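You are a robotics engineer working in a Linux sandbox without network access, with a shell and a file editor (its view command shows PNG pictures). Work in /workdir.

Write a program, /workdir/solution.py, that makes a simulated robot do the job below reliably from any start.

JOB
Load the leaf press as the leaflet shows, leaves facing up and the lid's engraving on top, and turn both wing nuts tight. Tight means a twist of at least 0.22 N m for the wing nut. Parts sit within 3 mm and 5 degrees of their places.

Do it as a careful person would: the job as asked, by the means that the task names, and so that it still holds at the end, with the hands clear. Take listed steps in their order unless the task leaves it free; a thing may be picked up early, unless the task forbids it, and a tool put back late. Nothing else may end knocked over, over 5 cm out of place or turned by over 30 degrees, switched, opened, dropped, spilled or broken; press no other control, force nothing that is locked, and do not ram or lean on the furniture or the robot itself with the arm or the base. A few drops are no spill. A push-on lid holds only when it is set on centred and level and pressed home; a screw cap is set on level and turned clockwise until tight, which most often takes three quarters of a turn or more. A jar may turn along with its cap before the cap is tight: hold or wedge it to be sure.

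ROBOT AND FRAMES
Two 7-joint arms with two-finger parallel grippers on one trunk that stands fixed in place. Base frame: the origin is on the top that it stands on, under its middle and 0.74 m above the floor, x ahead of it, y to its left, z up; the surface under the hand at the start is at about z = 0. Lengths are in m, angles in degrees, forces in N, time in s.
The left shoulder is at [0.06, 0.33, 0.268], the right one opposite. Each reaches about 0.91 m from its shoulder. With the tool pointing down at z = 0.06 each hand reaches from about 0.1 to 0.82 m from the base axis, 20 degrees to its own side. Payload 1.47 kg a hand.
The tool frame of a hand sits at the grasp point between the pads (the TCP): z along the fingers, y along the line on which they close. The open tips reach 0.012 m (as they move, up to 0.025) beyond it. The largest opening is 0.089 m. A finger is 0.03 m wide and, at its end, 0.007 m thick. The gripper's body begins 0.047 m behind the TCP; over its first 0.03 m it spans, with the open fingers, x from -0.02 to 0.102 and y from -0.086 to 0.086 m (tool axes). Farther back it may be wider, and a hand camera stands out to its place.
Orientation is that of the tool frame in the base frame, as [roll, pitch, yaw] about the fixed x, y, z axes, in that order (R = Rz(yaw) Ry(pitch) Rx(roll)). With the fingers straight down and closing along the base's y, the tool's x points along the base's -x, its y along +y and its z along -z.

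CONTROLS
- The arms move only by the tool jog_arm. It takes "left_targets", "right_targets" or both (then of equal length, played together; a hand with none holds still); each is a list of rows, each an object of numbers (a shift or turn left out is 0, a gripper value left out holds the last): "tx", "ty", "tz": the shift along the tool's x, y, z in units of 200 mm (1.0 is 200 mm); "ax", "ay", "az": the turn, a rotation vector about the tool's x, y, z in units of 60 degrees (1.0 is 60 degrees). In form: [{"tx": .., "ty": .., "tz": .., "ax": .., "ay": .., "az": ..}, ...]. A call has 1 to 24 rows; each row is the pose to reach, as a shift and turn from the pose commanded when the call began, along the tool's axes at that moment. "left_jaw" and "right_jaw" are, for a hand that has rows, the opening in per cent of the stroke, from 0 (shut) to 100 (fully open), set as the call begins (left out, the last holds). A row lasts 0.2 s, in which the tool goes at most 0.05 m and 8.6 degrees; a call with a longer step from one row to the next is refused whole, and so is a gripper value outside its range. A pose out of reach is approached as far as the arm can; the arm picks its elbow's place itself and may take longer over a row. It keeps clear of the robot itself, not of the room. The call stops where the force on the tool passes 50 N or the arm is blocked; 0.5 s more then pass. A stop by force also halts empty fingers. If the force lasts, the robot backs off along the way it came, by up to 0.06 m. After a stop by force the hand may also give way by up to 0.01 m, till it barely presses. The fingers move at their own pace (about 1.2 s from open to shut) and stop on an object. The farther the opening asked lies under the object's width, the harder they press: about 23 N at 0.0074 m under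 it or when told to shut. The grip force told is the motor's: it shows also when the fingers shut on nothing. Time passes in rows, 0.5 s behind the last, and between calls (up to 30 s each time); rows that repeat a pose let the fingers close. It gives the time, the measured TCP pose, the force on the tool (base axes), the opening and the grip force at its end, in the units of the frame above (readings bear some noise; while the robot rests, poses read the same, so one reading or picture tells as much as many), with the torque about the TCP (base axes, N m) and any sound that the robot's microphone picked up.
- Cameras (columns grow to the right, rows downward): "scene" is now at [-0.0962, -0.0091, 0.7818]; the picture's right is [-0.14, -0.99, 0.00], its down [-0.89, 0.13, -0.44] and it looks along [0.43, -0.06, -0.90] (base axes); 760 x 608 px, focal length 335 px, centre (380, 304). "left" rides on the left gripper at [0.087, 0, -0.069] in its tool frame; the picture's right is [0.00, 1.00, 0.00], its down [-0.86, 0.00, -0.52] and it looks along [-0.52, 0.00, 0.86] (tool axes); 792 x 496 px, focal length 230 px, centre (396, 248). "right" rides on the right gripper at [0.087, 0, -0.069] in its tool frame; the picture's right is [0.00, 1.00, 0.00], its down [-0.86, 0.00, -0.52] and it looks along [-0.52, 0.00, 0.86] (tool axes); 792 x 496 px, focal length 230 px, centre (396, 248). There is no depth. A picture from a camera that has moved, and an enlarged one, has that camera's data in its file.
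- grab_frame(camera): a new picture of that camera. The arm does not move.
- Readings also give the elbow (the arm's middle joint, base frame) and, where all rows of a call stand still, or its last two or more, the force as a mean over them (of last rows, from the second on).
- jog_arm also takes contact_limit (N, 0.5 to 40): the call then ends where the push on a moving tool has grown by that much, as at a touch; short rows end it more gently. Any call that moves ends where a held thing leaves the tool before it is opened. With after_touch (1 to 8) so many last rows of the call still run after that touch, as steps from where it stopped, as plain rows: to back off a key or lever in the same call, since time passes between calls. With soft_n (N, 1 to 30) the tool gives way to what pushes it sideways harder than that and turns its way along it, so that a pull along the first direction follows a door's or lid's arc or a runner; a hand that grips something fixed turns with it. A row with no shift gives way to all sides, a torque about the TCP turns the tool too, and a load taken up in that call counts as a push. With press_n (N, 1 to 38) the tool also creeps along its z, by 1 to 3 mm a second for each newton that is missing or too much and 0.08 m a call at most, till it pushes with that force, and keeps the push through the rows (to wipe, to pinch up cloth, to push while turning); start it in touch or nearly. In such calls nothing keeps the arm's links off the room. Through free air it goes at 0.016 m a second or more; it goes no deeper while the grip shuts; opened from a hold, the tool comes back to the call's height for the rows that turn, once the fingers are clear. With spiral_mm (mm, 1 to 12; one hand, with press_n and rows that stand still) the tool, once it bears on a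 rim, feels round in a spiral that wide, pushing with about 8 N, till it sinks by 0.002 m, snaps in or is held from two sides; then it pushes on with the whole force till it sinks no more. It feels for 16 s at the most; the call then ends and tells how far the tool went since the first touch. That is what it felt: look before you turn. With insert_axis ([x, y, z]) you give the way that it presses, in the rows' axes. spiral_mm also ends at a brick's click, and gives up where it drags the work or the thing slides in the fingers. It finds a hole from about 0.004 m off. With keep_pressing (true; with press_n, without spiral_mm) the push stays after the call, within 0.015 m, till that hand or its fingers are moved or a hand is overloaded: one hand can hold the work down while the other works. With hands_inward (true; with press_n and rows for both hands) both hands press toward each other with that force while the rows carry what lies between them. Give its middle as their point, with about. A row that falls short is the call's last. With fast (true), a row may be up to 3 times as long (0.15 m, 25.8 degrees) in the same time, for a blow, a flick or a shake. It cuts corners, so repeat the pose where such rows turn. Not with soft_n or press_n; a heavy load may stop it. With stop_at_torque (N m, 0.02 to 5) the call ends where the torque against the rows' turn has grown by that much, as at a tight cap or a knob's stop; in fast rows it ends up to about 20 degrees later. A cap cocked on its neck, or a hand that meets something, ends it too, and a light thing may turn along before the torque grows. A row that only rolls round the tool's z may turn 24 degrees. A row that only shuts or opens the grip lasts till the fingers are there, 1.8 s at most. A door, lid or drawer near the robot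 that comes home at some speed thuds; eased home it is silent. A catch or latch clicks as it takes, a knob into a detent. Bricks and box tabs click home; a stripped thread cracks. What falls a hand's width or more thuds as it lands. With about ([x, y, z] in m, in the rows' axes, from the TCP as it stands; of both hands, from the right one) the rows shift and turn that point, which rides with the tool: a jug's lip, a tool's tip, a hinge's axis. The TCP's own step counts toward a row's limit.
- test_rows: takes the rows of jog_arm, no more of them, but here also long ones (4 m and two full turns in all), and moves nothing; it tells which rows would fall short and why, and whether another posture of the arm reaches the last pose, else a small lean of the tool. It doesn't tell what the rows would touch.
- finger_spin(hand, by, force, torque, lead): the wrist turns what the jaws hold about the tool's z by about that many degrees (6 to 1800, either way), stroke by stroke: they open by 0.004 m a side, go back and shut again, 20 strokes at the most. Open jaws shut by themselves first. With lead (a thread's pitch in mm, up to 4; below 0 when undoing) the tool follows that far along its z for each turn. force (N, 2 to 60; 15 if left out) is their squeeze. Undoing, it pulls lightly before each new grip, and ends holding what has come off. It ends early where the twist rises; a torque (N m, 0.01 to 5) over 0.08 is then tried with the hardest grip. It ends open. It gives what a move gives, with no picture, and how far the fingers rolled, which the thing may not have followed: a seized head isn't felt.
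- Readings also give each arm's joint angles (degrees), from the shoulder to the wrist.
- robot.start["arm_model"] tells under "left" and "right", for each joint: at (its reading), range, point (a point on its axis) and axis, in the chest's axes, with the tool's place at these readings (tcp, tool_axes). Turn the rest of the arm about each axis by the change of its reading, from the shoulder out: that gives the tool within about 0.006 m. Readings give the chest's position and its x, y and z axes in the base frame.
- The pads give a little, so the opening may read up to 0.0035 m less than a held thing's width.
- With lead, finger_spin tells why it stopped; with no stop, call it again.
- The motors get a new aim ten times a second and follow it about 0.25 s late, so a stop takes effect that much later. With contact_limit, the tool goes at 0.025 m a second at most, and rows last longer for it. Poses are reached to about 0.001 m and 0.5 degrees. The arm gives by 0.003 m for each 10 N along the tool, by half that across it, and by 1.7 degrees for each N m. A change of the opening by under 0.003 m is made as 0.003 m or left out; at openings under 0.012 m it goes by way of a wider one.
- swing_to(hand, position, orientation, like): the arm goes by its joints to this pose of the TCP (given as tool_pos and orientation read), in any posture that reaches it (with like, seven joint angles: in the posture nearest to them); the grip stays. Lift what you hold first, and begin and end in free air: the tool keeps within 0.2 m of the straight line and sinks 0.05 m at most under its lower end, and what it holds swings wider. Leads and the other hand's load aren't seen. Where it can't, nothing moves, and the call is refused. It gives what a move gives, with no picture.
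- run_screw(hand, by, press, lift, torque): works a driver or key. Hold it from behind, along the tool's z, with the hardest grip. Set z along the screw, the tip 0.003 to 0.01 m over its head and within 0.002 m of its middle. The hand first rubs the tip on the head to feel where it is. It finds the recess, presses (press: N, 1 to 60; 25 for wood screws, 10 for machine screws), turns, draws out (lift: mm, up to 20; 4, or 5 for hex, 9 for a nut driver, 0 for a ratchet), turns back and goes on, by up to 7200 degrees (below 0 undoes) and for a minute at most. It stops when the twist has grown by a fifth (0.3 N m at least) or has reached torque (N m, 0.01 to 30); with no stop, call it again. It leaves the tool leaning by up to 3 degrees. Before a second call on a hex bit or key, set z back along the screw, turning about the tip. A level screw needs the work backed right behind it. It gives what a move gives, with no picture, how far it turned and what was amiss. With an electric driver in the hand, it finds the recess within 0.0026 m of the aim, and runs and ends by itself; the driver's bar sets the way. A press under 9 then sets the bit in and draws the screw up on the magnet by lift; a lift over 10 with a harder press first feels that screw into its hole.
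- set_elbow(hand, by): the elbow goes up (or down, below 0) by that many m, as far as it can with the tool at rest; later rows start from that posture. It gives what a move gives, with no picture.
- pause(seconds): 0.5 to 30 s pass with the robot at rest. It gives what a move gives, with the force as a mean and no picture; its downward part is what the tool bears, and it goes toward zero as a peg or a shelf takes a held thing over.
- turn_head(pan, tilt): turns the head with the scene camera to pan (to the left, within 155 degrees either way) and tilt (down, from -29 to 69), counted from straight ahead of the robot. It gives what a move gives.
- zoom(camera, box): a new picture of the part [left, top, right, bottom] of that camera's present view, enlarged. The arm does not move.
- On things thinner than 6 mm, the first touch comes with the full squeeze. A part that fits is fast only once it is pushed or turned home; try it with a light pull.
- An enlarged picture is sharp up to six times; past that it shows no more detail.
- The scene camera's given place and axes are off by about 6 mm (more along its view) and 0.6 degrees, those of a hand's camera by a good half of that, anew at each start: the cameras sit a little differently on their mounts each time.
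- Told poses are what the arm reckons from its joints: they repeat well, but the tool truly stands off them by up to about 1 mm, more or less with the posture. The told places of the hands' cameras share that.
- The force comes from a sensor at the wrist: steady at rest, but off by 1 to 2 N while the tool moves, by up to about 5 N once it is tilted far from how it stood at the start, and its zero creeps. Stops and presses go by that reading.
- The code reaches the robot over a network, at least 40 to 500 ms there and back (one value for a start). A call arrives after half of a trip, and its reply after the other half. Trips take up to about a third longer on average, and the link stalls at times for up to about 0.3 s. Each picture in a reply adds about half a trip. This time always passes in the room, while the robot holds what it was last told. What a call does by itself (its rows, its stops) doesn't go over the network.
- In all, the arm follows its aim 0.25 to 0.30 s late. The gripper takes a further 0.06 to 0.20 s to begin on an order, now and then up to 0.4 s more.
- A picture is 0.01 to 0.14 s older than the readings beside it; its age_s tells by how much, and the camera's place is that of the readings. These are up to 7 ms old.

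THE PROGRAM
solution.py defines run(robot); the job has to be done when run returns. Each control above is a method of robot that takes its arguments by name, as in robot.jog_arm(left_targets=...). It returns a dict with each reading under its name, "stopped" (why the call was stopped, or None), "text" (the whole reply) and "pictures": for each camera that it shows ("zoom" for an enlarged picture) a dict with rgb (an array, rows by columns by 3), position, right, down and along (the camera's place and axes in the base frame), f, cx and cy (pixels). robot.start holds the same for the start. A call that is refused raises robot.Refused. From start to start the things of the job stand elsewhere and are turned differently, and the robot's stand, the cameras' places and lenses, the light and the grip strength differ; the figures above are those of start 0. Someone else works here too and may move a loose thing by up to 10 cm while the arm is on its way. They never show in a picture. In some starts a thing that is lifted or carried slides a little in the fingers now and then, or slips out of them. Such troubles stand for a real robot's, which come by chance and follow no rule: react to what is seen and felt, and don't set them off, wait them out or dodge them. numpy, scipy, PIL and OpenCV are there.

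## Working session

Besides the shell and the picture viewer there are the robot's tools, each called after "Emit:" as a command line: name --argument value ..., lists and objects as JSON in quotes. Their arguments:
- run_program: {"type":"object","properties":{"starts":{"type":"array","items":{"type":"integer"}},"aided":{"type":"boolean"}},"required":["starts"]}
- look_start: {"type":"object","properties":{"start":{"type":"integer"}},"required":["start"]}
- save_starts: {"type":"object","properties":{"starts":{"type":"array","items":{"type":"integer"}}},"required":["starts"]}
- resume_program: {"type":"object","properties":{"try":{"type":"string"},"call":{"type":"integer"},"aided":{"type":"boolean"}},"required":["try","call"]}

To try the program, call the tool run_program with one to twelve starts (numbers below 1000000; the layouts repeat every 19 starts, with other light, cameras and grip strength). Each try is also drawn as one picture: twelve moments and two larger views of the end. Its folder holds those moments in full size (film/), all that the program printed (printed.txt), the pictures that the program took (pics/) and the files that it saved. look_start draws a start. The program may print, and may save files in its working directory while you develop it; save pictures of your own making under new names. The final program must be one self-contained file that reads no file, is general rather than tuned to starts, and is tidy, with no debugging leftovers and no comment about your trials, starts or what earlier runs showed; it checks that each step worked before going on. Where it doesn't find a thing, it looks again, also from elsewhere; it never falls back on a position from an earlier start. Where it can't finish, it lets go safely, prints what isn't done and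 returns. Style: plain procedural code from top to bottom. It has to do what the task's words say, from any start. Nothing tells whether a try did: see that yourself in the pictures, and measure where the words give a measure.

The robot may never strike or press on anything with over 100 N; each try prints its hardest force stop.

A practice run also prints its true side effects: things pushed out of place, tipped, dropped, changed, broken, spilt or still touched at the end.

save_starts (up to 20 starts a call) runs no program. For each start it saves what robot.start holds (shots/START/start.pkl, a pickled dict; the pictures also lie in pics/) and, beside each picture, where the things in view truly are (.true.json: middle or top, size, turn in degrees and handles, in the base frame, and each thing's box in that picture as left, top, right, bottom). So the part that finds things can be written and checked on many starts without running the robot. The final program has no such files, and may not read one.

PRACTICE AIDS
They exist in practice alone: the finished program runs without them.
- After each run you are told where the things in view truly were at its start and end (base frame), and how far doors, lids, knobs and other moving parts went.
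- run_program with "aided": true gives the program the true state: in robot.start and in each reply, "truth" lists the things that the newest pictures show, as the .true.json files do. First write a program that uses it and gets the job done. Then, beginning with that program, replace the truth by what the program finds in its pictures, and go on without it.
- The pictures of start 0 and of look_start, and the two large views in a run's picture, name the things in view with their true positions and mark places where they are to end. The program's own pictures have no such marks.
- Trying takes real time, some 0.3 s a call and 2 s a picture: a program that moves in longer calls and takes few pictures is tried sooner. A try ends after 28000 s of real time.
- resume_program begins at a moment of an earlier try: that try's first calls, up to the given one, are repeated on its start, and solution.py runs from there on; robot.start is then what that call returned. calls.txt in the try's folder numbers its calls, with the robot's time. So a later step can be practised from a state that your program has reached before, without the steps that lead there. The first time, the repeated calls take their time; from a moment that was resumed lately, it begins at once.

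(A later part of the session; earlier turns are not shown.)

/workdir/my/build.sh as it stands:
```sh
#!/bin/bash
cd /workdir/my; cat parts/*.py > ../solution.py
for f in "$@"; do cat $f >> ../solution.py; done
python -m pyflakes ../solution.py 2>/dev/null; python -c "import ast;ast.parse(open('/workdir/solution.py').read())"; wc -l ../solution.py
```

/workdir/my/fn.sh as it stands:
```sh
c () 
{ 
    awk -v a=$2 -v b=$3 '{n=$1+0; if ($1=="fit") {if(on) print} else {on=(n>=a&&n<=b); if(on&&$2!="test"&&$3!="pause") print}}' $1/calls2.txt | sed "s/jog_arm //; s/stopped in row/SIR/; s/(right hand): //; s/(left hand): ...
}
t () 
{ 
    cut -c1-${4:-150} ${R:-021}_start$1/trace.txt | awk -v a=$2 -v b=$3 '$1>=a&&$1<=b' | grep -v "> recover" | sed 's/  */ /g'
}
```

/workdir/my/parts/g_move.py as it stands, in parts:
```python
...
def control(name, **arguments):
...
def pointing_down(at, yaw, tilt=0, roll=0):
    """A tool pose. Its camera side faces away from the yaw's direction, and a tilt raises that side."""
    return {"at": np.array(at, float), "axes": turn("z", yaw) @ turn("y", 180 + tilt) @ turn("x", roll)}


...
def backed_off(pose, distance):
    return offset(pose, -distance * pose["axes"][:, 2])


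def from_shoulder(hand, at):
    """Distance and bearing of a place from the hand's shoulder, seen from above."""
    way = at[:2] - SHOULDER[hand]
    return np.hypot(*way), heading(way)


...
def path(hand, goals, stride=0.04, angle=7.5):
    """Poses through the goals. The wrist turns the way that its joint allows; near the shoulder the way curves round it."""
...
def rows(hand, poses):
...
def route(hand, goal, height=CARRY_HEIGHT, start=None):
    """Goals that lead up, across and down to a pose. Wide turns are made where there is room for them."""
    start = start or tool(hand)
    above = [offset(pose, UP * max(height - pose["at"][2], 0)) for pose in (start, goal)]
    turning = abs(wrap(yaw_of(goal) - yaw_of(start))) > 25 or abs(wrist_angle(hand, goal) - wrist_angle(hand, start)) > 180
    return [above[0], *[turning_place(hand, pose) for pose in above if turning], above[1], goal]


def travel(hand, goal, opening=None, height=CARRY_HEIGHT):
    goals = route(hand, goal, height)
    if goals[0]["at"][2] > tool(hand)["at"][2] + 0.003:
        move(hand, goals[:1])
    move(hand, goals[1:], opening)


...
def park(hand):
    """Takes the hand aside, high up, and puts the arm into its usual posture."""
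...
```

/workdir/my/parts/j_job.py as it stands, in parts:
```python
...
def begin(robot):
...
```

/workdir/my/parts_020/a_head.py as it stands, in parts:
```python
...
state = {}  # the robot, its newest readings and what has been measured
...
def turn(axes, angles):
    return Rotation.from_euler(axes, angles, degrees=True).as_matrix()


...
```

```bash
cd /workdir/runs; grep -i -B4 -A12 "^elbow" 014_start2/printed.txt | cut -c1-220; . ../my/fn.sh; R=025; for s in 13 14 18; do t $s 120 600 | grep -v "find_bolt\|fit_nut\|sightings" | head -22 | cut -c1-125; done
```

```text
{'stopped': None, 'text': 'every row is in reach', 'every row is in reach': '', 'pictures': {}}
left hand would fall short: row 3 (row 3: joint 2, 4 at its end (1 is at the shoulder); short by 0.104 m and 7.0 degrees; no clear posture reaches the last pose from here)
[25.4, 16.4, 32.4, 122.0, -12.5, 44.7, -24.3] [0.161, 0.251, 0.537]
[25.4, 16.4, 32.4, 122.0, -12.5, 44.7, -24.3] [0.161, 0.251, 0.537]
elbow 24.8 [329.6 -80.   99.7] [-179.9, 0.0, -90.0]
time: 24.8
left_tool_pos: [0.3296, -0.08, 0.0997]
left_orientation: [-179.9, 0.0, -90.0]
left_ft_force: [-0.5, 0.0, -0.1]
left_wrist_torque: [0.0, -0.08, 0.01]
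left_opening: 0.0889
left_gripper_force:
 132 215.1 = examine r base [ 354. -113.6 24. ] yaw 90.9 lean 0.0 | err [-1. -0.6] yaw -0.1 tilt 0 z [0.009, 0.073]
 132 215.1 NUT nut [ 151.4 -272.2 6.6] yaw -108.3 lean 90.0 | err [-0.6 -0.2] yaw -0.3 tilt 90 z [0.0, 0.014]
 155 242.3 = examine l nut [ 151.3 -272. 6.6] yaw -107.4 lean 90.0 | err [-0.7 -0. ] yaw 0.6 tilt 90 z [0.0, 0.014]
 155 242.3 > tip_over left nut
 155 242.3 = first_in_reach left none of 0
 155 242.3 = tip_over False
 155 242.3 > move_nut nut
 172 242.3 = first_in_reach left none of 80
 191 252.4 = first_in_reach right none of 80
 191 252.4 !! move_nut neither hand can get at a wing nut
 191 252.4 NUT nut [ 151.3 -272. 6.6] yaw -107.4 lean 90.0 | err [-0.7 -0. ] yaw 0.6 tilt 90 z [0.0, 0.014]
 212 272.3 = examine l nut [ 151.3 -272.1 6.6] yaw -107.6 lean 90.0 | err [-0.7 -0.1] yaw 0.4 tilt 90 z [0.0, 0.014]
 212 272.3 > tip_over left nut
 212 272.3 = first_in_reach left none of 0
 212 272.3 = tip_over False
 212 272.3 > move_nut nut
 229 272.3 = first_in_reach left none of 81
 248 282.2 = first_in_reach right none of 81
 248 282.2 !! move_nut neither hand can get at a wing nut
 248 282.2 NUT nut [ 151.3 -272.1 6.6] yaw -107.6 lean 90.0 | err [-0.7 -0.1] yaw 0.4 tilt 90 z [0.0, 0.014]
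 269 302.6 = examine l nut [ 151.5 -272.3 6.6] yaw -108.0 lean 90.0 | err [-0.5 -0.3] yaw 0.0 tilt 90 z [0.0, 0.014]
 269 302.6 > tip_over left nut
 121 241.8 = pick r nut [-0.1 -0. 19.4] yaw 49 lean 0 o 0.0192 g 24.4
 122 241.8 = first_in_reach right cost 0.1 crowd 0.0 of 138
 122 241.8 = low_carry 0.104
 129 257.6 NUT nut [ 172.1 -305. 7.8] yaw 112.5 lean 152.9 | err [1.1 1. ] yaw 1.5 tilt 138 z [-0.003, 0.02]
 156 295.4 = examine l nut [ 171.9 -305.2 7.6] yaw 111.6 lean 150.5 | err [0.9 0.8] yaw 0.6 tilt 138 z [-0.003, 0.02]
 156 295.4 > move_nut nut
 156 295.4 = first_in_reach left none of 10
 156 295.4 = first_in_reach right none of 10
 156 295.4 !! move_nut neither hand can get at a wing nut
 156 295.4 NUT nut [ 171.9 -305.2 7.6] yaw 111.6 lean 150.5 | err [0.9 0.8] yaw 0.6 tilt 138 z [-0.003, 0.02]
 184 320.5 = examine l nut [ 171.9 -305.1 7.3] yaw 111.4 lean 149.2 | err [0.9 0.9] yaw 0.4 tilt 138 z [-0.003, 0.02]
 184 320.5 > move_nut nut
 184 320.5 = first_in_reach left none of 10
 184 320.5 = first_in_reach right none of 10
 184 320.5 !! move_nut neither hand can get at a wing nut
 184 320.5 NUT nut [ 171.9 -305.1 7.3] yaw 111.4 lean 149.2 | err [0.9 0.9] yaw 0.4 tilt 138 z [-0.003, 0.02]
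 212 345.7 = examine l nut [ 172.3 -305. 7.4] yaw 112.2 lean 152.1 | err [1.3 1. ] yaw 1.2 tilt 138 z [-0.003, 0.02]
 212 345.7 > move_nut nut
 212 345.7 = first_in_reach left none of 10
 212 345.7 = first_in_reach right none of 10
 212 345.7 !! move_nut neither hand can get at a wing nut
 212 345.7 NUT nut [ 172.3 -305. 7.4] yaw 112.2 lean 152.1 | err [1.3 1. ] yaw 1.2 tilt 138 z [-0.003, 0.02]
 124 224.9 > move_plate base
 131 230.0 = examine ? base [ 349.7 -152.4 24. ] yaw 152.2 lean 0.0 | err [0.7 0.6] yaw 0.2 tilt 0 z [0.009, 0.073]
 138 244.6 = pick r base [ 0.3 -0. 10.2] yaw -208 lean 0 o 0.0539 g 18.8
 139 244.6 = low_carry 0.090
 140 245.8 STOP stopped in row 4 (right hand): the held thing left the tool; the commanded pose is now the measured one
 140 245.8 !! move_plate the right arm was stopped: stopped in row 4 (right hand): the held thing left the tool; the commande
 157 262.0 = examine ? base [ 349.1 -154.4 24. ] yaw 152.1 lean 0.0 | err [ 0.1 -0.4] yaw 0.1 tilt 0 z [0.009, 0.073]
 157 262.0 > move_plate base
 163 266.0 = examine ? base [ 349.4 -154.1 24. ] yaw 152.0 lean 0.0 | err [ 0.4 -0.1] yaw 0.0 tilt 0 z [0.009, 0.073]
 170 280.1 = pick r base [ 0.4 -0. 9.7] yaw -208 lean 0 o 0.0539 g 19.5
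 171 280.1 = low_carry 0.090
 185 302.1 = examine r base [ 301.4 -176.4 24. ] yaw 89.2 lean 0.0 | err [ 0.4 -0.4] yaw 0.2 tilt 0 z [0.009, 0.073]
 185 302.1 NUT nut [204.2 -95. 15.4] yaw 29.9 lean 89.9 | err [2.2 1. ] yaw -0.1 tilt 90 z [0.004, 0.027]
 199 322.8 = examine l nut [201.7 -96. 15.6] yaw 31.8 lean 90.0 | err [-0.3 -0. ] yaw 1.8 tilt 90 z [0.004, 0.027]
 199 322.8 > tip_over left nut
 205 335.9 = tip_over True
 205 335.9 NUT nut [ 108.2 -230.6 6.6] yaw -139.7 lean 90.0 | err [-0.8 0.4] yaw 0.3 tilt 90 z [0.0, 0.014]
 222 354.3 = examine l nut [ 108.2 -230.6 6.6] yaw -140.0 lean 90.0 | err [-0.8 0.4] yaw -0.0 tilt 90 z [0.0, 0.014]
 222 354.3 > tip_over left nut
 222 354.3 = first_in_reach left none of 2
 222 354.3 = tip_over False
 222 354.3 > move_nut nut
```

```bash
cd /workdir/my; cat > res.py <<'E'

def _main(robot):
    begin(robot); state['turning_line']=0.36
    def J(h): return np.round(state[h+'_joint angles']).astype(int).tolist(),np.round(np.array(state[h+'_elbow'])*1e3).astype(int).tolist()
    def swing(hand,pose,like):
        try: r=control("swing_to", hand=hand, position=pose["at"].tolist(), like=[float(a) for a in like], orientation=Rotation.from_matrix(pose["axes"]).as_euler("xyz", degrees=True).tolist()); print('swing',J(hand))
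        except Trouble as t: print(t)
    def table(hand):
        for p in((.151,-.272),(.171,-.306),(.109,-.231)):
            b=from_shoulder('right',np.array(p))[1]
            for lam in (20,32,45):
                o=''
                for d in (-90,-60,-30,0,30,60,90):
                    for cam in (0,90,180,270):
                        psi=b+d; ax=turn('z',psi)@turn('y',lam)@pointing_down([0,0,0],180+cam)['axes']
                        pose=backed_off({'at':np.r_[p,0.008],'axes':ax},0.022)
                        t=control('test_rows',**rows(hand,path(hand,route(hand,pose),0.2,45)))['text']
                        o+='+' if 'every row' in t else 'a' if 'other arm' in t else ('B' if 'body' in t else 'J') if 'another posture' in t else 'b' if 'body' in t else 'j'
                    o+=' '
                print(hand[0],p,lam,o)
    park('left'); park('right'); print(J('left'),J('right'))
    for q,yaw in(([.33,-.19,.39],180),([.36,-.28,.26],180),([.38,-.18,.26],-90),([.36,-.35,.26],-25),([.33,-.2,.2],-90)):
        try: travel('right',pointing_down(q,yaw))
        except Trouble as t: print(t)
        print('at',q,J('right'))
    r=control('set_elbow',hand='right',by=0.3); print(r['time'],J('right'),state['right_tool_pos'],r['text'][-200:])
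    r=control('set_elbow',hand='right',by=0.3); print(r['time'],J('right'),state['right_tool_pos'])
    table('right')
    park('right'); print(J('right'))
    travel('left',pointing_down([.3,-.12,.2],180)); print(J('left'))
    r=control('set_elbow',hand='left',by=0.3); print(r['time'],J('left'))
    table('left')
    swing('right',pointing_down([0.06,-0.8,0.28],-90),[6,-30,-80,108,-30,79,-156])
    table('left')
E
./build.sh dev.py res.py
```

```text
1907 ../solution.py
```

Emit:
run_program --starts '[13]' --aided true

```text
start 13: the program ran to its end; ended at 137 s after 773 calls; force stops 0; side effects: none; picture: runs/026_start13/film.png
truly, at the start (base frame, m): press base middle [0.401, -0.124, 0.041], turned 46.0 degrees; felt pad middle [0.431, 0.098, 0.024], turned -90.0 degrees; red leaf blotter middle [0.335, -0.326, 0.024], turned -90.0 degrees; yellow leaf blotter middle [0.235, 0.097, 0.024], turned -90.0 degrees; green leaf blotter middle [0.433, -0.326, 0.024], turned -90.0 degrees; felt pad middle [0.237, -0.327, 0.024], turned -90.0 degrees; press lid middle [0.333, 0.098, 0.027], turned -90.0 degrees; steel washer middle [0.239, -0.089, 0.02], turned -90.0 degrees; steel washer middle [0.239, -0.141, 0.02], turned -90.0 degrees; wing nut middle [0.154, -0.022, 0.007], turned 114.0 degrees; wing nut middle [0.152, -0.272, 0.007], turned -108.0 degrees; leaf press leaflet middle [0.613, -0.044, 0.133], turned -88.0 degrees; teal project board middle [0.334, -0.114, 0.011], turned -90.0 degrees; letter n block middle [0.4, 0.268, 0.021], turned -84.0 degrees; letter y block middle [0.325, 0.268, 0.021], turned -84.0 degrees
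truly, at the end (base frame, m): press base middle [0.401, -0.124, 0.041], turned 46.0 degrees; felt pad middle [0.431, 0.098, 0.024], turned -90.0 degrees; red leaf blotter middle [0.335, -0.326, 0.024], turned -90.0 degrees; yellow leaf blotter middle [0.235, 0.097, 0.024], turned -90.0 degrees; green leaf blotter middle [0.433, -0.326, 0.024], turned -90.0 degrees; felt pad middle [0.237, -0.327, 0.024], turned -90.0 degrees; press lid middle [0.333, 0.098, 0.027], turned -90.0 degrees; steel washer middle [0.239, -0.089, 0.02], turned -90.0 degrees; steel washer middle [0.239, -0.141, 0.02], turned -90.0 degrees; wing nut middle [0.154, -0.022, 0.007], turned 114.0 degrees; wing nut middle [0.152, -0.272, 0.007], turned -108.0 degrees; teal project board middle [0.334, -0.114, 0.011], turned -90.0 degrees; leaf press leaflet middle [0.613, -0.044, 0.133], turned -88.0 degrees; laundry tub middle [0.282, -0.87, 0.043], turned -90.0 degrees; letter y block middle [0.325, 0.268, 0.021], turned -84.0 degrees; letter h block middle [0.25, 0.268, 0.021], turned -95.0 degrees
59])
at [0.33, -0.19, 0.39] ([-46, -51, 39, 116, 31, 106, -10], [-57, -161, 483])
at [0.36, -0.28, 0.26] ([-48, -50, 42, 140, 32, 83, -22], [-47, -156, 484])
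at [0.38, -0.18, 0.26] ([-25, -34, 42, 134, 22, 74, -85], [-41, -243, 534])
at [0.36, -0.35, 0.26] ([-16, -36, 10, 143, 6, 72, -164], [-62, -287, 536])
at [0.33, -0.2, 0.2] ([-20, -43, 40, 150, 28, 68, -90], [-88, -240, 510])
35.3 ([1, -35, 22, 151, 14, 63, -77], [-69, -313, 536]) [0.3302, -0.2002, 0.1999] right hand out of reach, approached as far as the arm can: row 1
chest position: [0.0001, -0.0001, 0.2681]
chest axes: [[1.0, 0.0, 0.0], [0.0, 1.0, 0.0], [0.0, 0.0, 1.0]]
head pan, tilt: [-11.8, 62.0]
36.4 ([15, -33, 10, 151, 6, 62, -70], [-55, -350, 542]) [0.3301, -0.2, 0.2]
r (0.151, -0.272) 20 bbbb b+bb Bbbb +bbb +bbb bbbb bbbb 
r (0.151, -0.272) 32 bbbb b+b+ +b+b +bBb +b+b bbbb bbbB 
r (0.151, -0.272) 45 b+bb b+b+ +b+b +b+b +b+b bBbB bbb+ 
r (0.171, -0.306) 20 bbbb b+bb +bbb +bbb +bbb bbb+ bbbb 
r (0.171, -0.306) 32 bbbb b+b+ +b+b +bBb +b+b b+b+ bbb+ 
r (0.171, -0.306) 45 b+bb b+b+ +b+b ++++ +b+b b+b+ bbb+ 
r (0.109, -0.231) 20 bbbb b+bb +bbb +bbb +bbb bbbB bbbb 
r (0.109, -0.231) 32 bbbb b+b+ +b+b +bBb +b+b B+B+ bbb+ 
r (0.109, -0.231) 45 b+bb b+b+ ++++ ++++ ++++ ++++ bbb+ 
([-56, 2, -11, 103, 0, 76, -158], [86, -387, 559])
([-49, -45, 92, 107, 47, 77, 30], [-35, 138, 474])
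77.5 ([-62, -18, 118, 110, 18, 63, 49], [48, 208, 539])
l (0.151, -0.272) 20 aaaa aaaa aaaa aaaa aaaa aaaa aaaa 
l (0.151, -0.272) 32 jjaj aaaa aaaa ajaa ajaa aaaa aaaa 
l (0.151, -0.272) 45 jjjj jjjj +aaa +jaa +jaa baaa jaaa 
l (0.171, -0.306) 20 jajj jjjj ajjj aaaa ajaa aaaa aaaa 
l (0.171, -0.306) 32 jajj jjjj jjjj +aaa ajaa aaaa aaaa 
l (0.171, -0.306) 45 jajj jjjj jjjj +Ja+ +jab bJaa aaaa 
l (0.109, -0.231) 20 aaaa aaaa aaaa aaaa aaaa aaaa aaaa 
l (0.109, -0.231) 32 aaaa aaaa abab +aaa +aaa Baaa aaaB 
l (0.109, -0.231) 45 aaaa a+a+ ++a+ ++a+ ++a+ ++ab baaB 
swing ([6, -31, -80, 108, -31, 79, -156], [-77, -396, 524])
l (0.151, -0.272) 20 aaaa b+ab Bbab +aab +bab baba baaa 
l (0.151, -0.272) 32 jjbj b+a+ +bab +jab +j+b babb aaaa 
l (0.151, -0.272) 45 jjjj jjjj +b+b +j+b +j+b b+b+ jbaB 
l (0.171, -0.306) 20 jjjj jjjj +jjj +bab +jab bbb+ aaaa 
l (0.171, -0.306) 32 jjjj jjjj jjjj +b+b +j+b bJb+ bab+ 
l (0.171, -0.306) 45 jjjj jjjj jjjj +J++ +j+b bJb+ baba 
l (0.109, -0.231) 20 aaaa baaa +aaa aaaa aaaa aaaa aaaa 
l (0.109, -0.231) 32 aaaa baaa +aaa +aab +bab aaaa aaaa 
l (0.109, -0.231) 45 b+ba b+b+ ++++ ++a+ ++a+ ++ab aaaB
```

```bash
cd /workdir/my; wc -l parts/*.py; cat parts/a_head.py parts/g_move.py
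```

```text
   61 parts/a_head.py
   57 parts/b_pics.py
   94 parts/c_plates.py
  102 parts/d_edges.py
  102 parts/e_nuts.py
   49 parts/f_round.py
  327 parts/g_move.py
  297 parts/h_stock.py
  235 parts/i_handle.py
  458 parts/j_job.py
 1782 total
"""Load the leaf press as its leaflet shows and turn both wing nuts tight."""
import cv2
import numpy as np
from scipy.ndimage import gaussian_filter, gaussian_filter1d, maximum_filter
from scipy.optimize import least_squares
from scipy.spatial import KDTree
from scipy.spatial.transform import Rotation

LAYERS = ["felt", "red", "yellow", "green", "felt", "lid"]
THICK = {"base": 0.015, "felt": 0.006, "red": 0.005, "yellow": 0.005, "green": 0.005, "lid": 0.012}
LENGTH, WIDTH = 0.180, 0.054
BOLT_SPACING, BOLT_HEIGHT = 0.140, 0.064
BOARD_LENGTH, BOARD_WIDTH, BOARD_TOP, RISER_TOP = 0.615, 0.300, 0.009, 0.021
WASHER_SIZE, WASHER_THICK = 0.022, 0.004
NUT_SPAN, NUT_HEIGHT, HUB_RADIUS, HUB_HEIGHT = 0.0356, 0.019, 0.00665, 0.0094
NUT_LEANS = (0, 90, 117)  # how a nut rests: upright, on the side of its hub, or on its hub's rim and both wings
WING = np.array([(5.6, 2.6), (12, 4.3), (17.5, 10.9), (17.8, 12.2), (17.2, 17.2), (15.6, 19), (12, 19), (5.6, 9.4)]) / 1000
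SIDE = {"left": 1, "right": -1}
SHOULDER = {"left": np.array([0.06, 0.33]), "right": np.array([0.06, -0.33])}
FULL_OPENING, CARRY_HEIGHT = 0.089, 0.13
NUT_GRIP_HEIGHT = 0.0272  # of the TCP over an upright nut's middle: the fingertips stay just above the hub
NUT_OPENING = NUT_SPAN + 0.0105
PITCH, FREE_TURN = 0.001, 2160  # of the thread, and the degrees from the bolt's tip down to the washer
PRESS_DEPTH = 0.006  # aiming so far too low, the arm presses with about 10 N
SEATED, TIGHT = 0.15, 0.35  # N m
UP = np.array([0.0, 0.0, 1.0])

state = {}  # the robot, its newest readings and what has been measured


# ---------------------------------------------------------------- geometry

def turn(axes, angles):
    return Rotation.from_euler(axes, angles, degrees=True).as_matrix()


def heading(vector):
    return np.degrees(np.arctan2(vector[1], vector[0]))


def wrap(angle, period=360):
    return (angle + period / 2) % period - period / 2


def shifted(thing, step):
    """The thing shifted by step[:3] and turned about its own place by step[3:6], in base axes."""
    return dict(thing, at=thing["at"] + step[:3], axes=Rotation.from_rotvec(step[3:6]).as_matrix() @ thing["axes"])


def from_local(thing, points):
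    return thing["at"] + np.asarray(points) @ thing["axes"].T


def to_local(thing, points):
    return (np.asarray(points) - thing["at"]) @ thing["axes"]


def tool(hand):
    return {"at": np.array(state[hand + "_tool_pos"]), "axes": turn("xyz", state[hand + "_orientation"])}


# ---------------------------------------------------------------- moving the arms

class Trouble(Exception):
    """A step didn't work out."""


class NoView(Trouble):
    """A hand can't get where it would look from."""


def control(name, **arguments):
    try:
        reply = getattr(state["robot"], name)(**arguments)
    except state["robot"].Refused as refusal:
        raise Trouble(f"{name} was refused: {refusal}") from None
    state.update((key, value) for key, value in reply.items() if key.startswith(tuple(SIDE)))
    return reply


def pointing_down(at, yaw, tilt=0, roll=0):
    """A tool pose. Its camera side faces away from the yaw's direction, and a tilt raises that side."""
    return {"at": np.array(at, float), "axes": turn("z", yaw) @ turn("y", 180 + tilt) @ turn("x", roll)}


def yaw_of(pose):
    return heading(pose["axes"][:, 1]) - 90


def offset(pose, shift):
    return dict(pose, at=pose["at"] + shift)


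def backed_off(pose, distance):
    return offset(pose, -distance * pose["axes"][:, 2])


def from_shoulder(hand, at):
    """Distance and bearing of a place from the hand's shoulder, seen from above."""
    way = at[:2] - SHOULDER[hand]
    return np.hypot(*way), heading(way)


def wrist_angle(hand, pose):
    """About where the arm's last joint stands at a pose, in the usual posture."""
    return SIDE[hand] * wrap(yaw_of(pose) - from_shoulder(hand, pose["at"])[1] - 180)


def crowding(pose):
    """0 where the wrist is well away from the columns that carry the arms; at over 2 neither arm gets there."""
    return max(0.21 - min(from_shoulder(hand, backed_off(pose, 0.27)["at"])[0] for hand in SIDE), 0) / 0.03


def path(hand, goals, stride=0.04, angle=7.5):
    """Poses through the goals. The wrist turns the way that its joint allows; near the shoulder the way curves round it."""
    start, wrist, poses = tool(hand), state[hand + "_joint angles"][6], []
    for leg, goal in enumerate(goals):
        ends = np.array([from_shoulder(hand, pose["at"]) for pose in (start, goal)])
        spin = wrap(yaw_of(goal) - yaw_of(start))
        wrist += SIDE[hand] * (spin - ends[1, 1] + ends[0, 1])
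        if abs(wrist) > 180:
            spin, wrist = spin - SIDE[hand] * np.sign(wrist) * 360, wrap(wrist)
        lean = Rotation.from_matrix(start["axes"].T @ turn("z", -spin) @ goal["axes"]).as_rotvec()
        line = np.linspace(start["at"], goal["at"], 50)
        outward = line[:, :2] - SHOULDER[hand]
        line[:, :2] += outward * np.maximum(np.linspace(*np.minimum(ends[:, 0], 0.29), 50) / np.hypot(*outward.T) - 1, 0)[:, None]
        along = np.r_[0, np.cumsum(np.linalg.norm(np.diff(line, axis=0), axis=1) + 1e-9)]
        if along[-1] < 0.001 and abs(spin) + np.degrees(np.linalg.norm(lean)) < 0.5 and goal is not goals[-1]:
            continue
        rolls = along[-1] < 0.002 and np.linalg.norm(lean) < 0.01 and goal["axes"][2, 2] < -0.9998
        count = int(max(along[-1] / stride, np.hypot(spin, np.degrees(np.linalg.norm(lean))) / (max(angle, 18) if rolls else angle))) + 1
        poses += [{"at": np.array([np.interp(part * along[-1], along, coordinate) for coordinate in line.T]), "leg": leg,
                   "axes": turn("z", part * spin) @ start["axes"] @ Rotation.from_rotvec(part * lean).as_matrix()}
                  for part in np.arange(1, count + 1) / count]
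        start = goal
    return poses


def rows(hand, poses):
    start, last, result = tool(hand), np.zeros(3), []
    for pose in poses:
        spin = Rotation.from_matrix(start["axes"].T @ pose["axes"]).as_rotvec(degrees=True)
        last = min(spin, spin * (1 - 360 / max(np.linalg.norm(spin), 1)), key=lambda way: np.linalg.norm(way - last))
        result.append(dict(zip(("tx", "ty", "tz", "ax", "ay", "az"), np.r_[to_local(start, pose["at"]) / 0.2, last / 60].tolist())))
    return {hand + "_targets": result}


def jog(hand, poses, opening=None, **options):
    """Plays the poses as rows and tells why they were stopped, if they were."""
    if opening is not None:
        options[hand + "_jaw"] = float(np.clip(100 * opening / FULL_OPENING, 0, 100))
    return control("jog_arm", **rows(hand, poses), **options)["stopped"]


def reachable(hand, goals):
    poses = path(hand, goals, 0.2, 45)
    return len(poses) <= 24 and "every row is in reach" in control("test_rows", **rows(hand, poses))["text"]


def move(hand, goals, opening=None):
    """Goes through the goals in as many calls as that takes, and tries once more where the arm falls short."""
    shortfalls = 0
    while shortfalls < 2:
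        poses = path(hand, goals)
        part = (poses + poses[-1:] * 2)[:24]
        stop = jog(hand, part, opening)
        if stop:
            raise Trouble(f"the {hand} arm was stopped: {stop}")
        here = tool(hand)
        gaps = [np.linalg.norm(here["at"] - pose["at"]) + 0.03 * np.linalg.norm(here["axes"] - pose["axes"]) for pose in part]
        if len(poses) < 23 and gaps[-1] < 0.005:
            return
        shortfalls += len(poses) < 23 or gaps[-1] > 0.015
        goals = goals[part[np.argmin(gaps)]["leg"]:]
    raise Trouble(f"the {hand} arm fell short")


def turning_place(hand, pose):
    """The pose moved to the nearest place where the hand can swing round, clear of the leaflet, the columns and the mast."""
    spots = grid(pose["at"], 0.25, 0.01).reshape(-1, 3)
    own, other, mast = (np.hypot(*(spots[:, :2] - foot).T) for foot in (SHOULDER[hand], SHOULDER[other_than(hand)], (0, 0)))
    free = (spots[:, 0] <= state["turning_line"]) & (spots[:, 0] > 0.15) & (own > 0.28) & (other > 0.27) & (mast > 0.21)
    return dict(pose, at=spots[np.argmin(np.linalg.norm(spots - pose["at"], axis=1) + ~free + np.maximum(own - 0.68, 0))])


def route(hand, goal, height=CARRY_HEIGHT, start=None):
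    """Goals that lead up, across and down to a pose. Wide turns are made where there is room for them."""
    start = start or tool(hand)
    above = [offset(pose, UP * max(height - pose["at"][2], 0)) for pose in (start, goal)]
    turning = abs(wrap(yaw_of(goal) - yaw_of(start))) > 25 or abs(wrist_angle(hand, goal) - wrist_angle(hand, start)) > 180
    return [above[0], *[turning_place(hand, pose) for pose in above if turning], above[1], goal]


def travel(hand, goal, opening=None, height=CARRY_HEIGHT):
    goals = route(hand, goal, height)
    if goals[0]["at"][2] > tool(hand)["at"][2] + 0.003:
        move(hand, goals[:1])
    move(hand, goals[1:], opening)


def align(hand, pose, tolerance=0.00035):
    """Corrects the small error with which a pose is reached."""
    for _ in range(5):
        here = tool(hand)
        if np.hypot(*(here["at"] - pose["at"])[:2]) < tolerance and abs(wrap(yaw_of(here) - yaw_of(pose))) < 600 * tolerance:
            return
        jog(hand, path(hand, [pose]) + [pose] * 4)


def feel(hand, shift, limit, stride=0.001):
    """Moves straight on by shift, in short rows, till the push grows by limit. Tells whether it touched."""
    start = tool(hand)
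    count = min(int(np.linalg.norm(shift) / stride) + 1, 24)
    return bool(jog(hand, [offset(start, shift * part / count) for part in range(1, count + 1)], contact_limit=limit))


def set_jaws(hand, opening):
    jog(hand, [tool(hand)], opening)
    return state[hand + "_opening"]


def park(hand):
    """Takes the hand aside, high up, and puts the arm into its usual posture."""
    pose = pointing_down([0.3, 0.42, 0.34] if hand == "left" else [0.25, -0.78, 0.3], 90 * SIDE[hand])
    if np.linalg.norm(tool(hand)["at"] - pose["at"]) < 0.01:
        return
    try:
        travel(hand, pose, height=0.15)
    except Trouble:
        if tool(hand)["at"][2] < CARRY_HEIGHT - 0.005:
            raise
    like = [-SIDE[hand] * from_shoulder(hand, pose["at"])[1], 0, 0, 115, 0, 65, wrist_angle(hand, pose)]
    control("swing_to", hand=hand, position=pose["at"].tolist(), like=[float(angle) for angle in like],
            orientation=Rotation.from_matrix(pose["axes"]).as_euler("xyz", degrees=True).tolist())


def other_than(hand):
    return "left" if hand == "right" else "right"


def use(hand):
    """Gets the other hand out of the way, and this one out of a posture with its wrist flipped over."""
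    park(other_than(hand))
    if state[hand + "_joint angles"][5] < 0 and not state["held"]:
        park(hand)


def hands_for(at):
    """The hands that may reach a place, the better one first. Close to its shoulder an arm is cramped."""
    distance = {hand: from_shoulder(hand, at)[0] for hand in SIDE}
    hands = sorted(SIDE, key=lambda hand: distance[hand] if distance[hand] > 0.2 else 0.7)
    return hands[:1] + [hand for hand in hands[1:] if distance[hand] < 0.76]


# ---------------------------------------------------------------- room for the gripper

def fingertip(opening):
    """How far the fingertips reach beyond the TCP at an opening."""
    return np.interp(opening, [0, 0.013, 0.022, 0.036, 0.053, 0.071, 0.089], [0.0243, 0.0252, 0.0253, 0.0245, 0.0223, 0.0185, 0.0125])


def floor_height(points):
    on_board = np.all(np.abs(to_local(state["board"], points)[..., :2]) < (BOARD_WIDTH / 2, BOARD_LENGTH / 2), -1)
    return on_board * BOARD_TOP


def riser_places():
    return from_local(state["board"], [(x, y, RISER_TOP - BOARD_TOP) for x in (-0.098, 0, 0.098) for y in (-0.212, 0.212)])


def bolt_tips(press):
    return from_local(press, [(end * BOLT_SPACING / 2, 0, BOLT_HEIGHT - THICK["base"]) for end in (-1, 1)])


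def nut_middle(press, end):
    """Where the middle of the nut on a bolt is, going by how far it has been turned."""
    return bolt_tips(press)[end] + UP * (NUT_HEIGHT / 2 - PITCH * min(state["nuts_on"].get(end, 0), FREE_TURN) / 360)


def disc(centre, radius):
    spots = grid(np.zeros(3), radius, radius / 4).reshape(-1, 3)
    return centre + spots[np.linalg.norm(spots, axis=1) <= radius]


def top_points(thing):
    """Points on what a thing shows from above. A plate's or washer's place is the middle of its top face."""
    if thing["kind"] == "nut":
        return from_local(thing, NUT[:, :3])
    if thing["kind"] == "washer":
        return disc(thing["at"], WASHER_SIZE / 2)
    points = from_local(thing, grid(np.zeros(3), (LENGTH / 2, WIDTH / 2), 0.0045).reshape(-1, 3))
    if thing["kind"] != "base":
        return points
    return np.vstack([points + UP * state["stack"], *(disc(tip, 0.003) for tip in bolt_tips(thing)),
                      *(disc(nut_middle(thing, end) + UP * NUT_HEIGHT / 2, 0.017) for end in state["nuts_on"])])


def obstacles(near, without=None):
    """Points on all that stands about a place: things, risers, pegs, the leaflet, the robot's feet and the floor."""
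    board, leaflet = state["board"], state["leaflet"]
    parts = [top_points(thing) for thing in state["things"] if thing is not without]
    bar = grid(np.zeros(3), (0.02, 0.005), 0.005).reshape(-1, 3) @ board["axes"].T
    parts += [place + bar + end * board["axes"][:, 1] for place in riser_places() for end in (-0.045, 0.045)]
    parts += [grid(from_local(board, [-0.095, y, 0.009]), 0.005, 0.005).reshape(-1, 3) for y in (-0.026, 0.026)]
    parts.append(from_local(leaflet, [(0.364 * z, y, z) for z in np.arange(0, 0.27, 0.008) for y in np.arange(-0.5, 0.7, 0.01)]))
    parts += [disc(np.r_[foot, z], radius + 0.02 * (z < 0.02)) for z in (0.015, 0.08, 0.15, 0.22, 0.3, 0.45)
              for foot, radius in ((SHOULDER["left"], 0.045), (SHOULDER["right"], 0.045), ((0, 0), 0.03)) if z <= 0.3 or radius < 0.04]
    for floor in (grid(near * [1, 1, 0], 0.06, 0.002).reshape(-1, 3), grid(near * [1, 1, 0], 0.16, 0.02).reshape(-1, 3)):
        parts.append(floor + np.outer(floor_height(floor), UP))
    points = np.vstack(parts)
    return points[np.hypot(*(points - near)[:, :2].T) < 0.3]


def room(pose, points, opening, width=0.0, margin=0.002):
    """How much farther the gripper could go along its z (below 0: it is too deep) while closing from opening to width."""
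    x, y, z = to_local(pose, points).T
    y, tip = np.abs(y), fingertip(width)
    boxes = [(-0.015, 0.015, width / 2, opening / 2 + thick, tip - rise) for thick, rise in ((0.007, 0), (0.014, 0.017), (0.019, 0.039), (0.033, 0.05))]
    boxes += [(-0.025, 0.025, 0, opening / 2 + 0.04, -0.044), (-0.04, 0.105, 0, 0.05, -0.044), (-0.055, 0.125, 0, 0.055, -0.075)]
    return min(np.min(z[(x > back - margin) & (x < front + margin) & (y > inner - margin) & (y < outer + margin)], initial=1) - end
               for back, front, inner, outer, end in boxes)


# ---------------------------------------------------------------- looking

def photo(hand, box=None):
    """A picture from a hand's camera, or of a part of its view, once the arm has settled."""
    if state.get("settled") != (hand, state[hand + "_joint angles"]):
        control("pause", seconds=0.8)
        state["settled"] = (hand, state[hand + "_joint angles"])
    reply = control("grab_frame", camera=hand) if box is None else control("zoom", camera=hand, box=[float(edge) for edge in box])
    return make_view(hand, *reply["pictures"].values())


def view_from(hand, pose):
    """What the hand's camera would be at a pose of the tool."""
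    axes, f, centre = state["lens"][hand]
    return {"hand": hand, "f": f, "centre": centre, "told_at": from_local(pose, state["camera"][hand]), "told_axes": pose["axes"] @ axes}


def close_up(hand, point, half):
    """An enlarged picture of the level square that reaches half (m) to either side of a point."""
    view = view_from(hand, tool(hand))
    corners, centre = project(view, grid(point, half, half).reshape(-1, 3)), view["centre"]
    size = centre * np.clip(np.max(np.ptp(corners, axis=0) / centre) / 2, 1 / 6, 1)
    middle = np.clip((corners.min(0) + corners.max(0)) / 2, size, 2 * centre - size)
    return photo(hand, np.r_[middle - size, middle + size])


def shows(view, points):
    """Whether all the points lie in the picture and clear of the fingers."""
    right, down = (project(view, points) - view["centre"]).T
    return np.abs(right).max() < view["centre"][0] and -view["centre"][1] < down.min() and down.max() < 0.15 * view["f"]


def with_eye_at(hand, eye, yaw):
    pose = pointing_down(eye, yaw)
    return offset(pose, -pose["axes"] @ state["camera"][hand])


def go_to_first(hand, poses, opening=None):
    """Travels to the first of these poses that is clear and in reach."""
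    tried = 0
    for pose in poses:
        if from_shoulder(hand, pose["at"])[0] > 0.22 and crowding(pose) < 1.5 and room(pose, obstacles(pose["at"]), FULL_OPENING, margin=0.01) > 0.015:
            if reachable(hand, route(hand, pose)):
                return travel(hand, pose, opening)
            tried += 1
            if tried > 25:
                break
    raise NoView(f"the {hand} hand can't get where it would look from")


def look_down_on(hand, point, height, behind=0.0, avoid=(), yaws=range(0, 360, 30), whole=None):
    """Brings the camera as nearly over a point as it can, or so far past it, away from the places to avoid and with the whole in view."""
    use(hand)
    options, yaw_now = [], yaw_of(tool(hand))
    for yaw in yaws:
        for shift in grid(np.zeros(3), 0.5 * height, height / 8).reshape(-1, 3):
            eye = point + UP * height + shift - behind * turn("z", yaw)[:, 0]
            pose = with_eye_at(hand, eye, yaw)
            ahead = (point - eye) @ pose["axes"][:, 0] / height
            if -0.55 < ahead < 0.06 and all(np.linalg.norm(eye - other) > 0.36 * height for other in avoid):
                cut_off = whole is not None and not shows(view_from(hand, pose), whole)
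                options.append((np.linalg.norm(shift) + 0.0002 * (abs(wrist_angle(hand, pose)) + abs(wrap(yaw - yaw_now))) + cut_off, pose))
    go_to_first(hand, [pose for _, pose in sorted(options, key=lambda option: option[0])])
```

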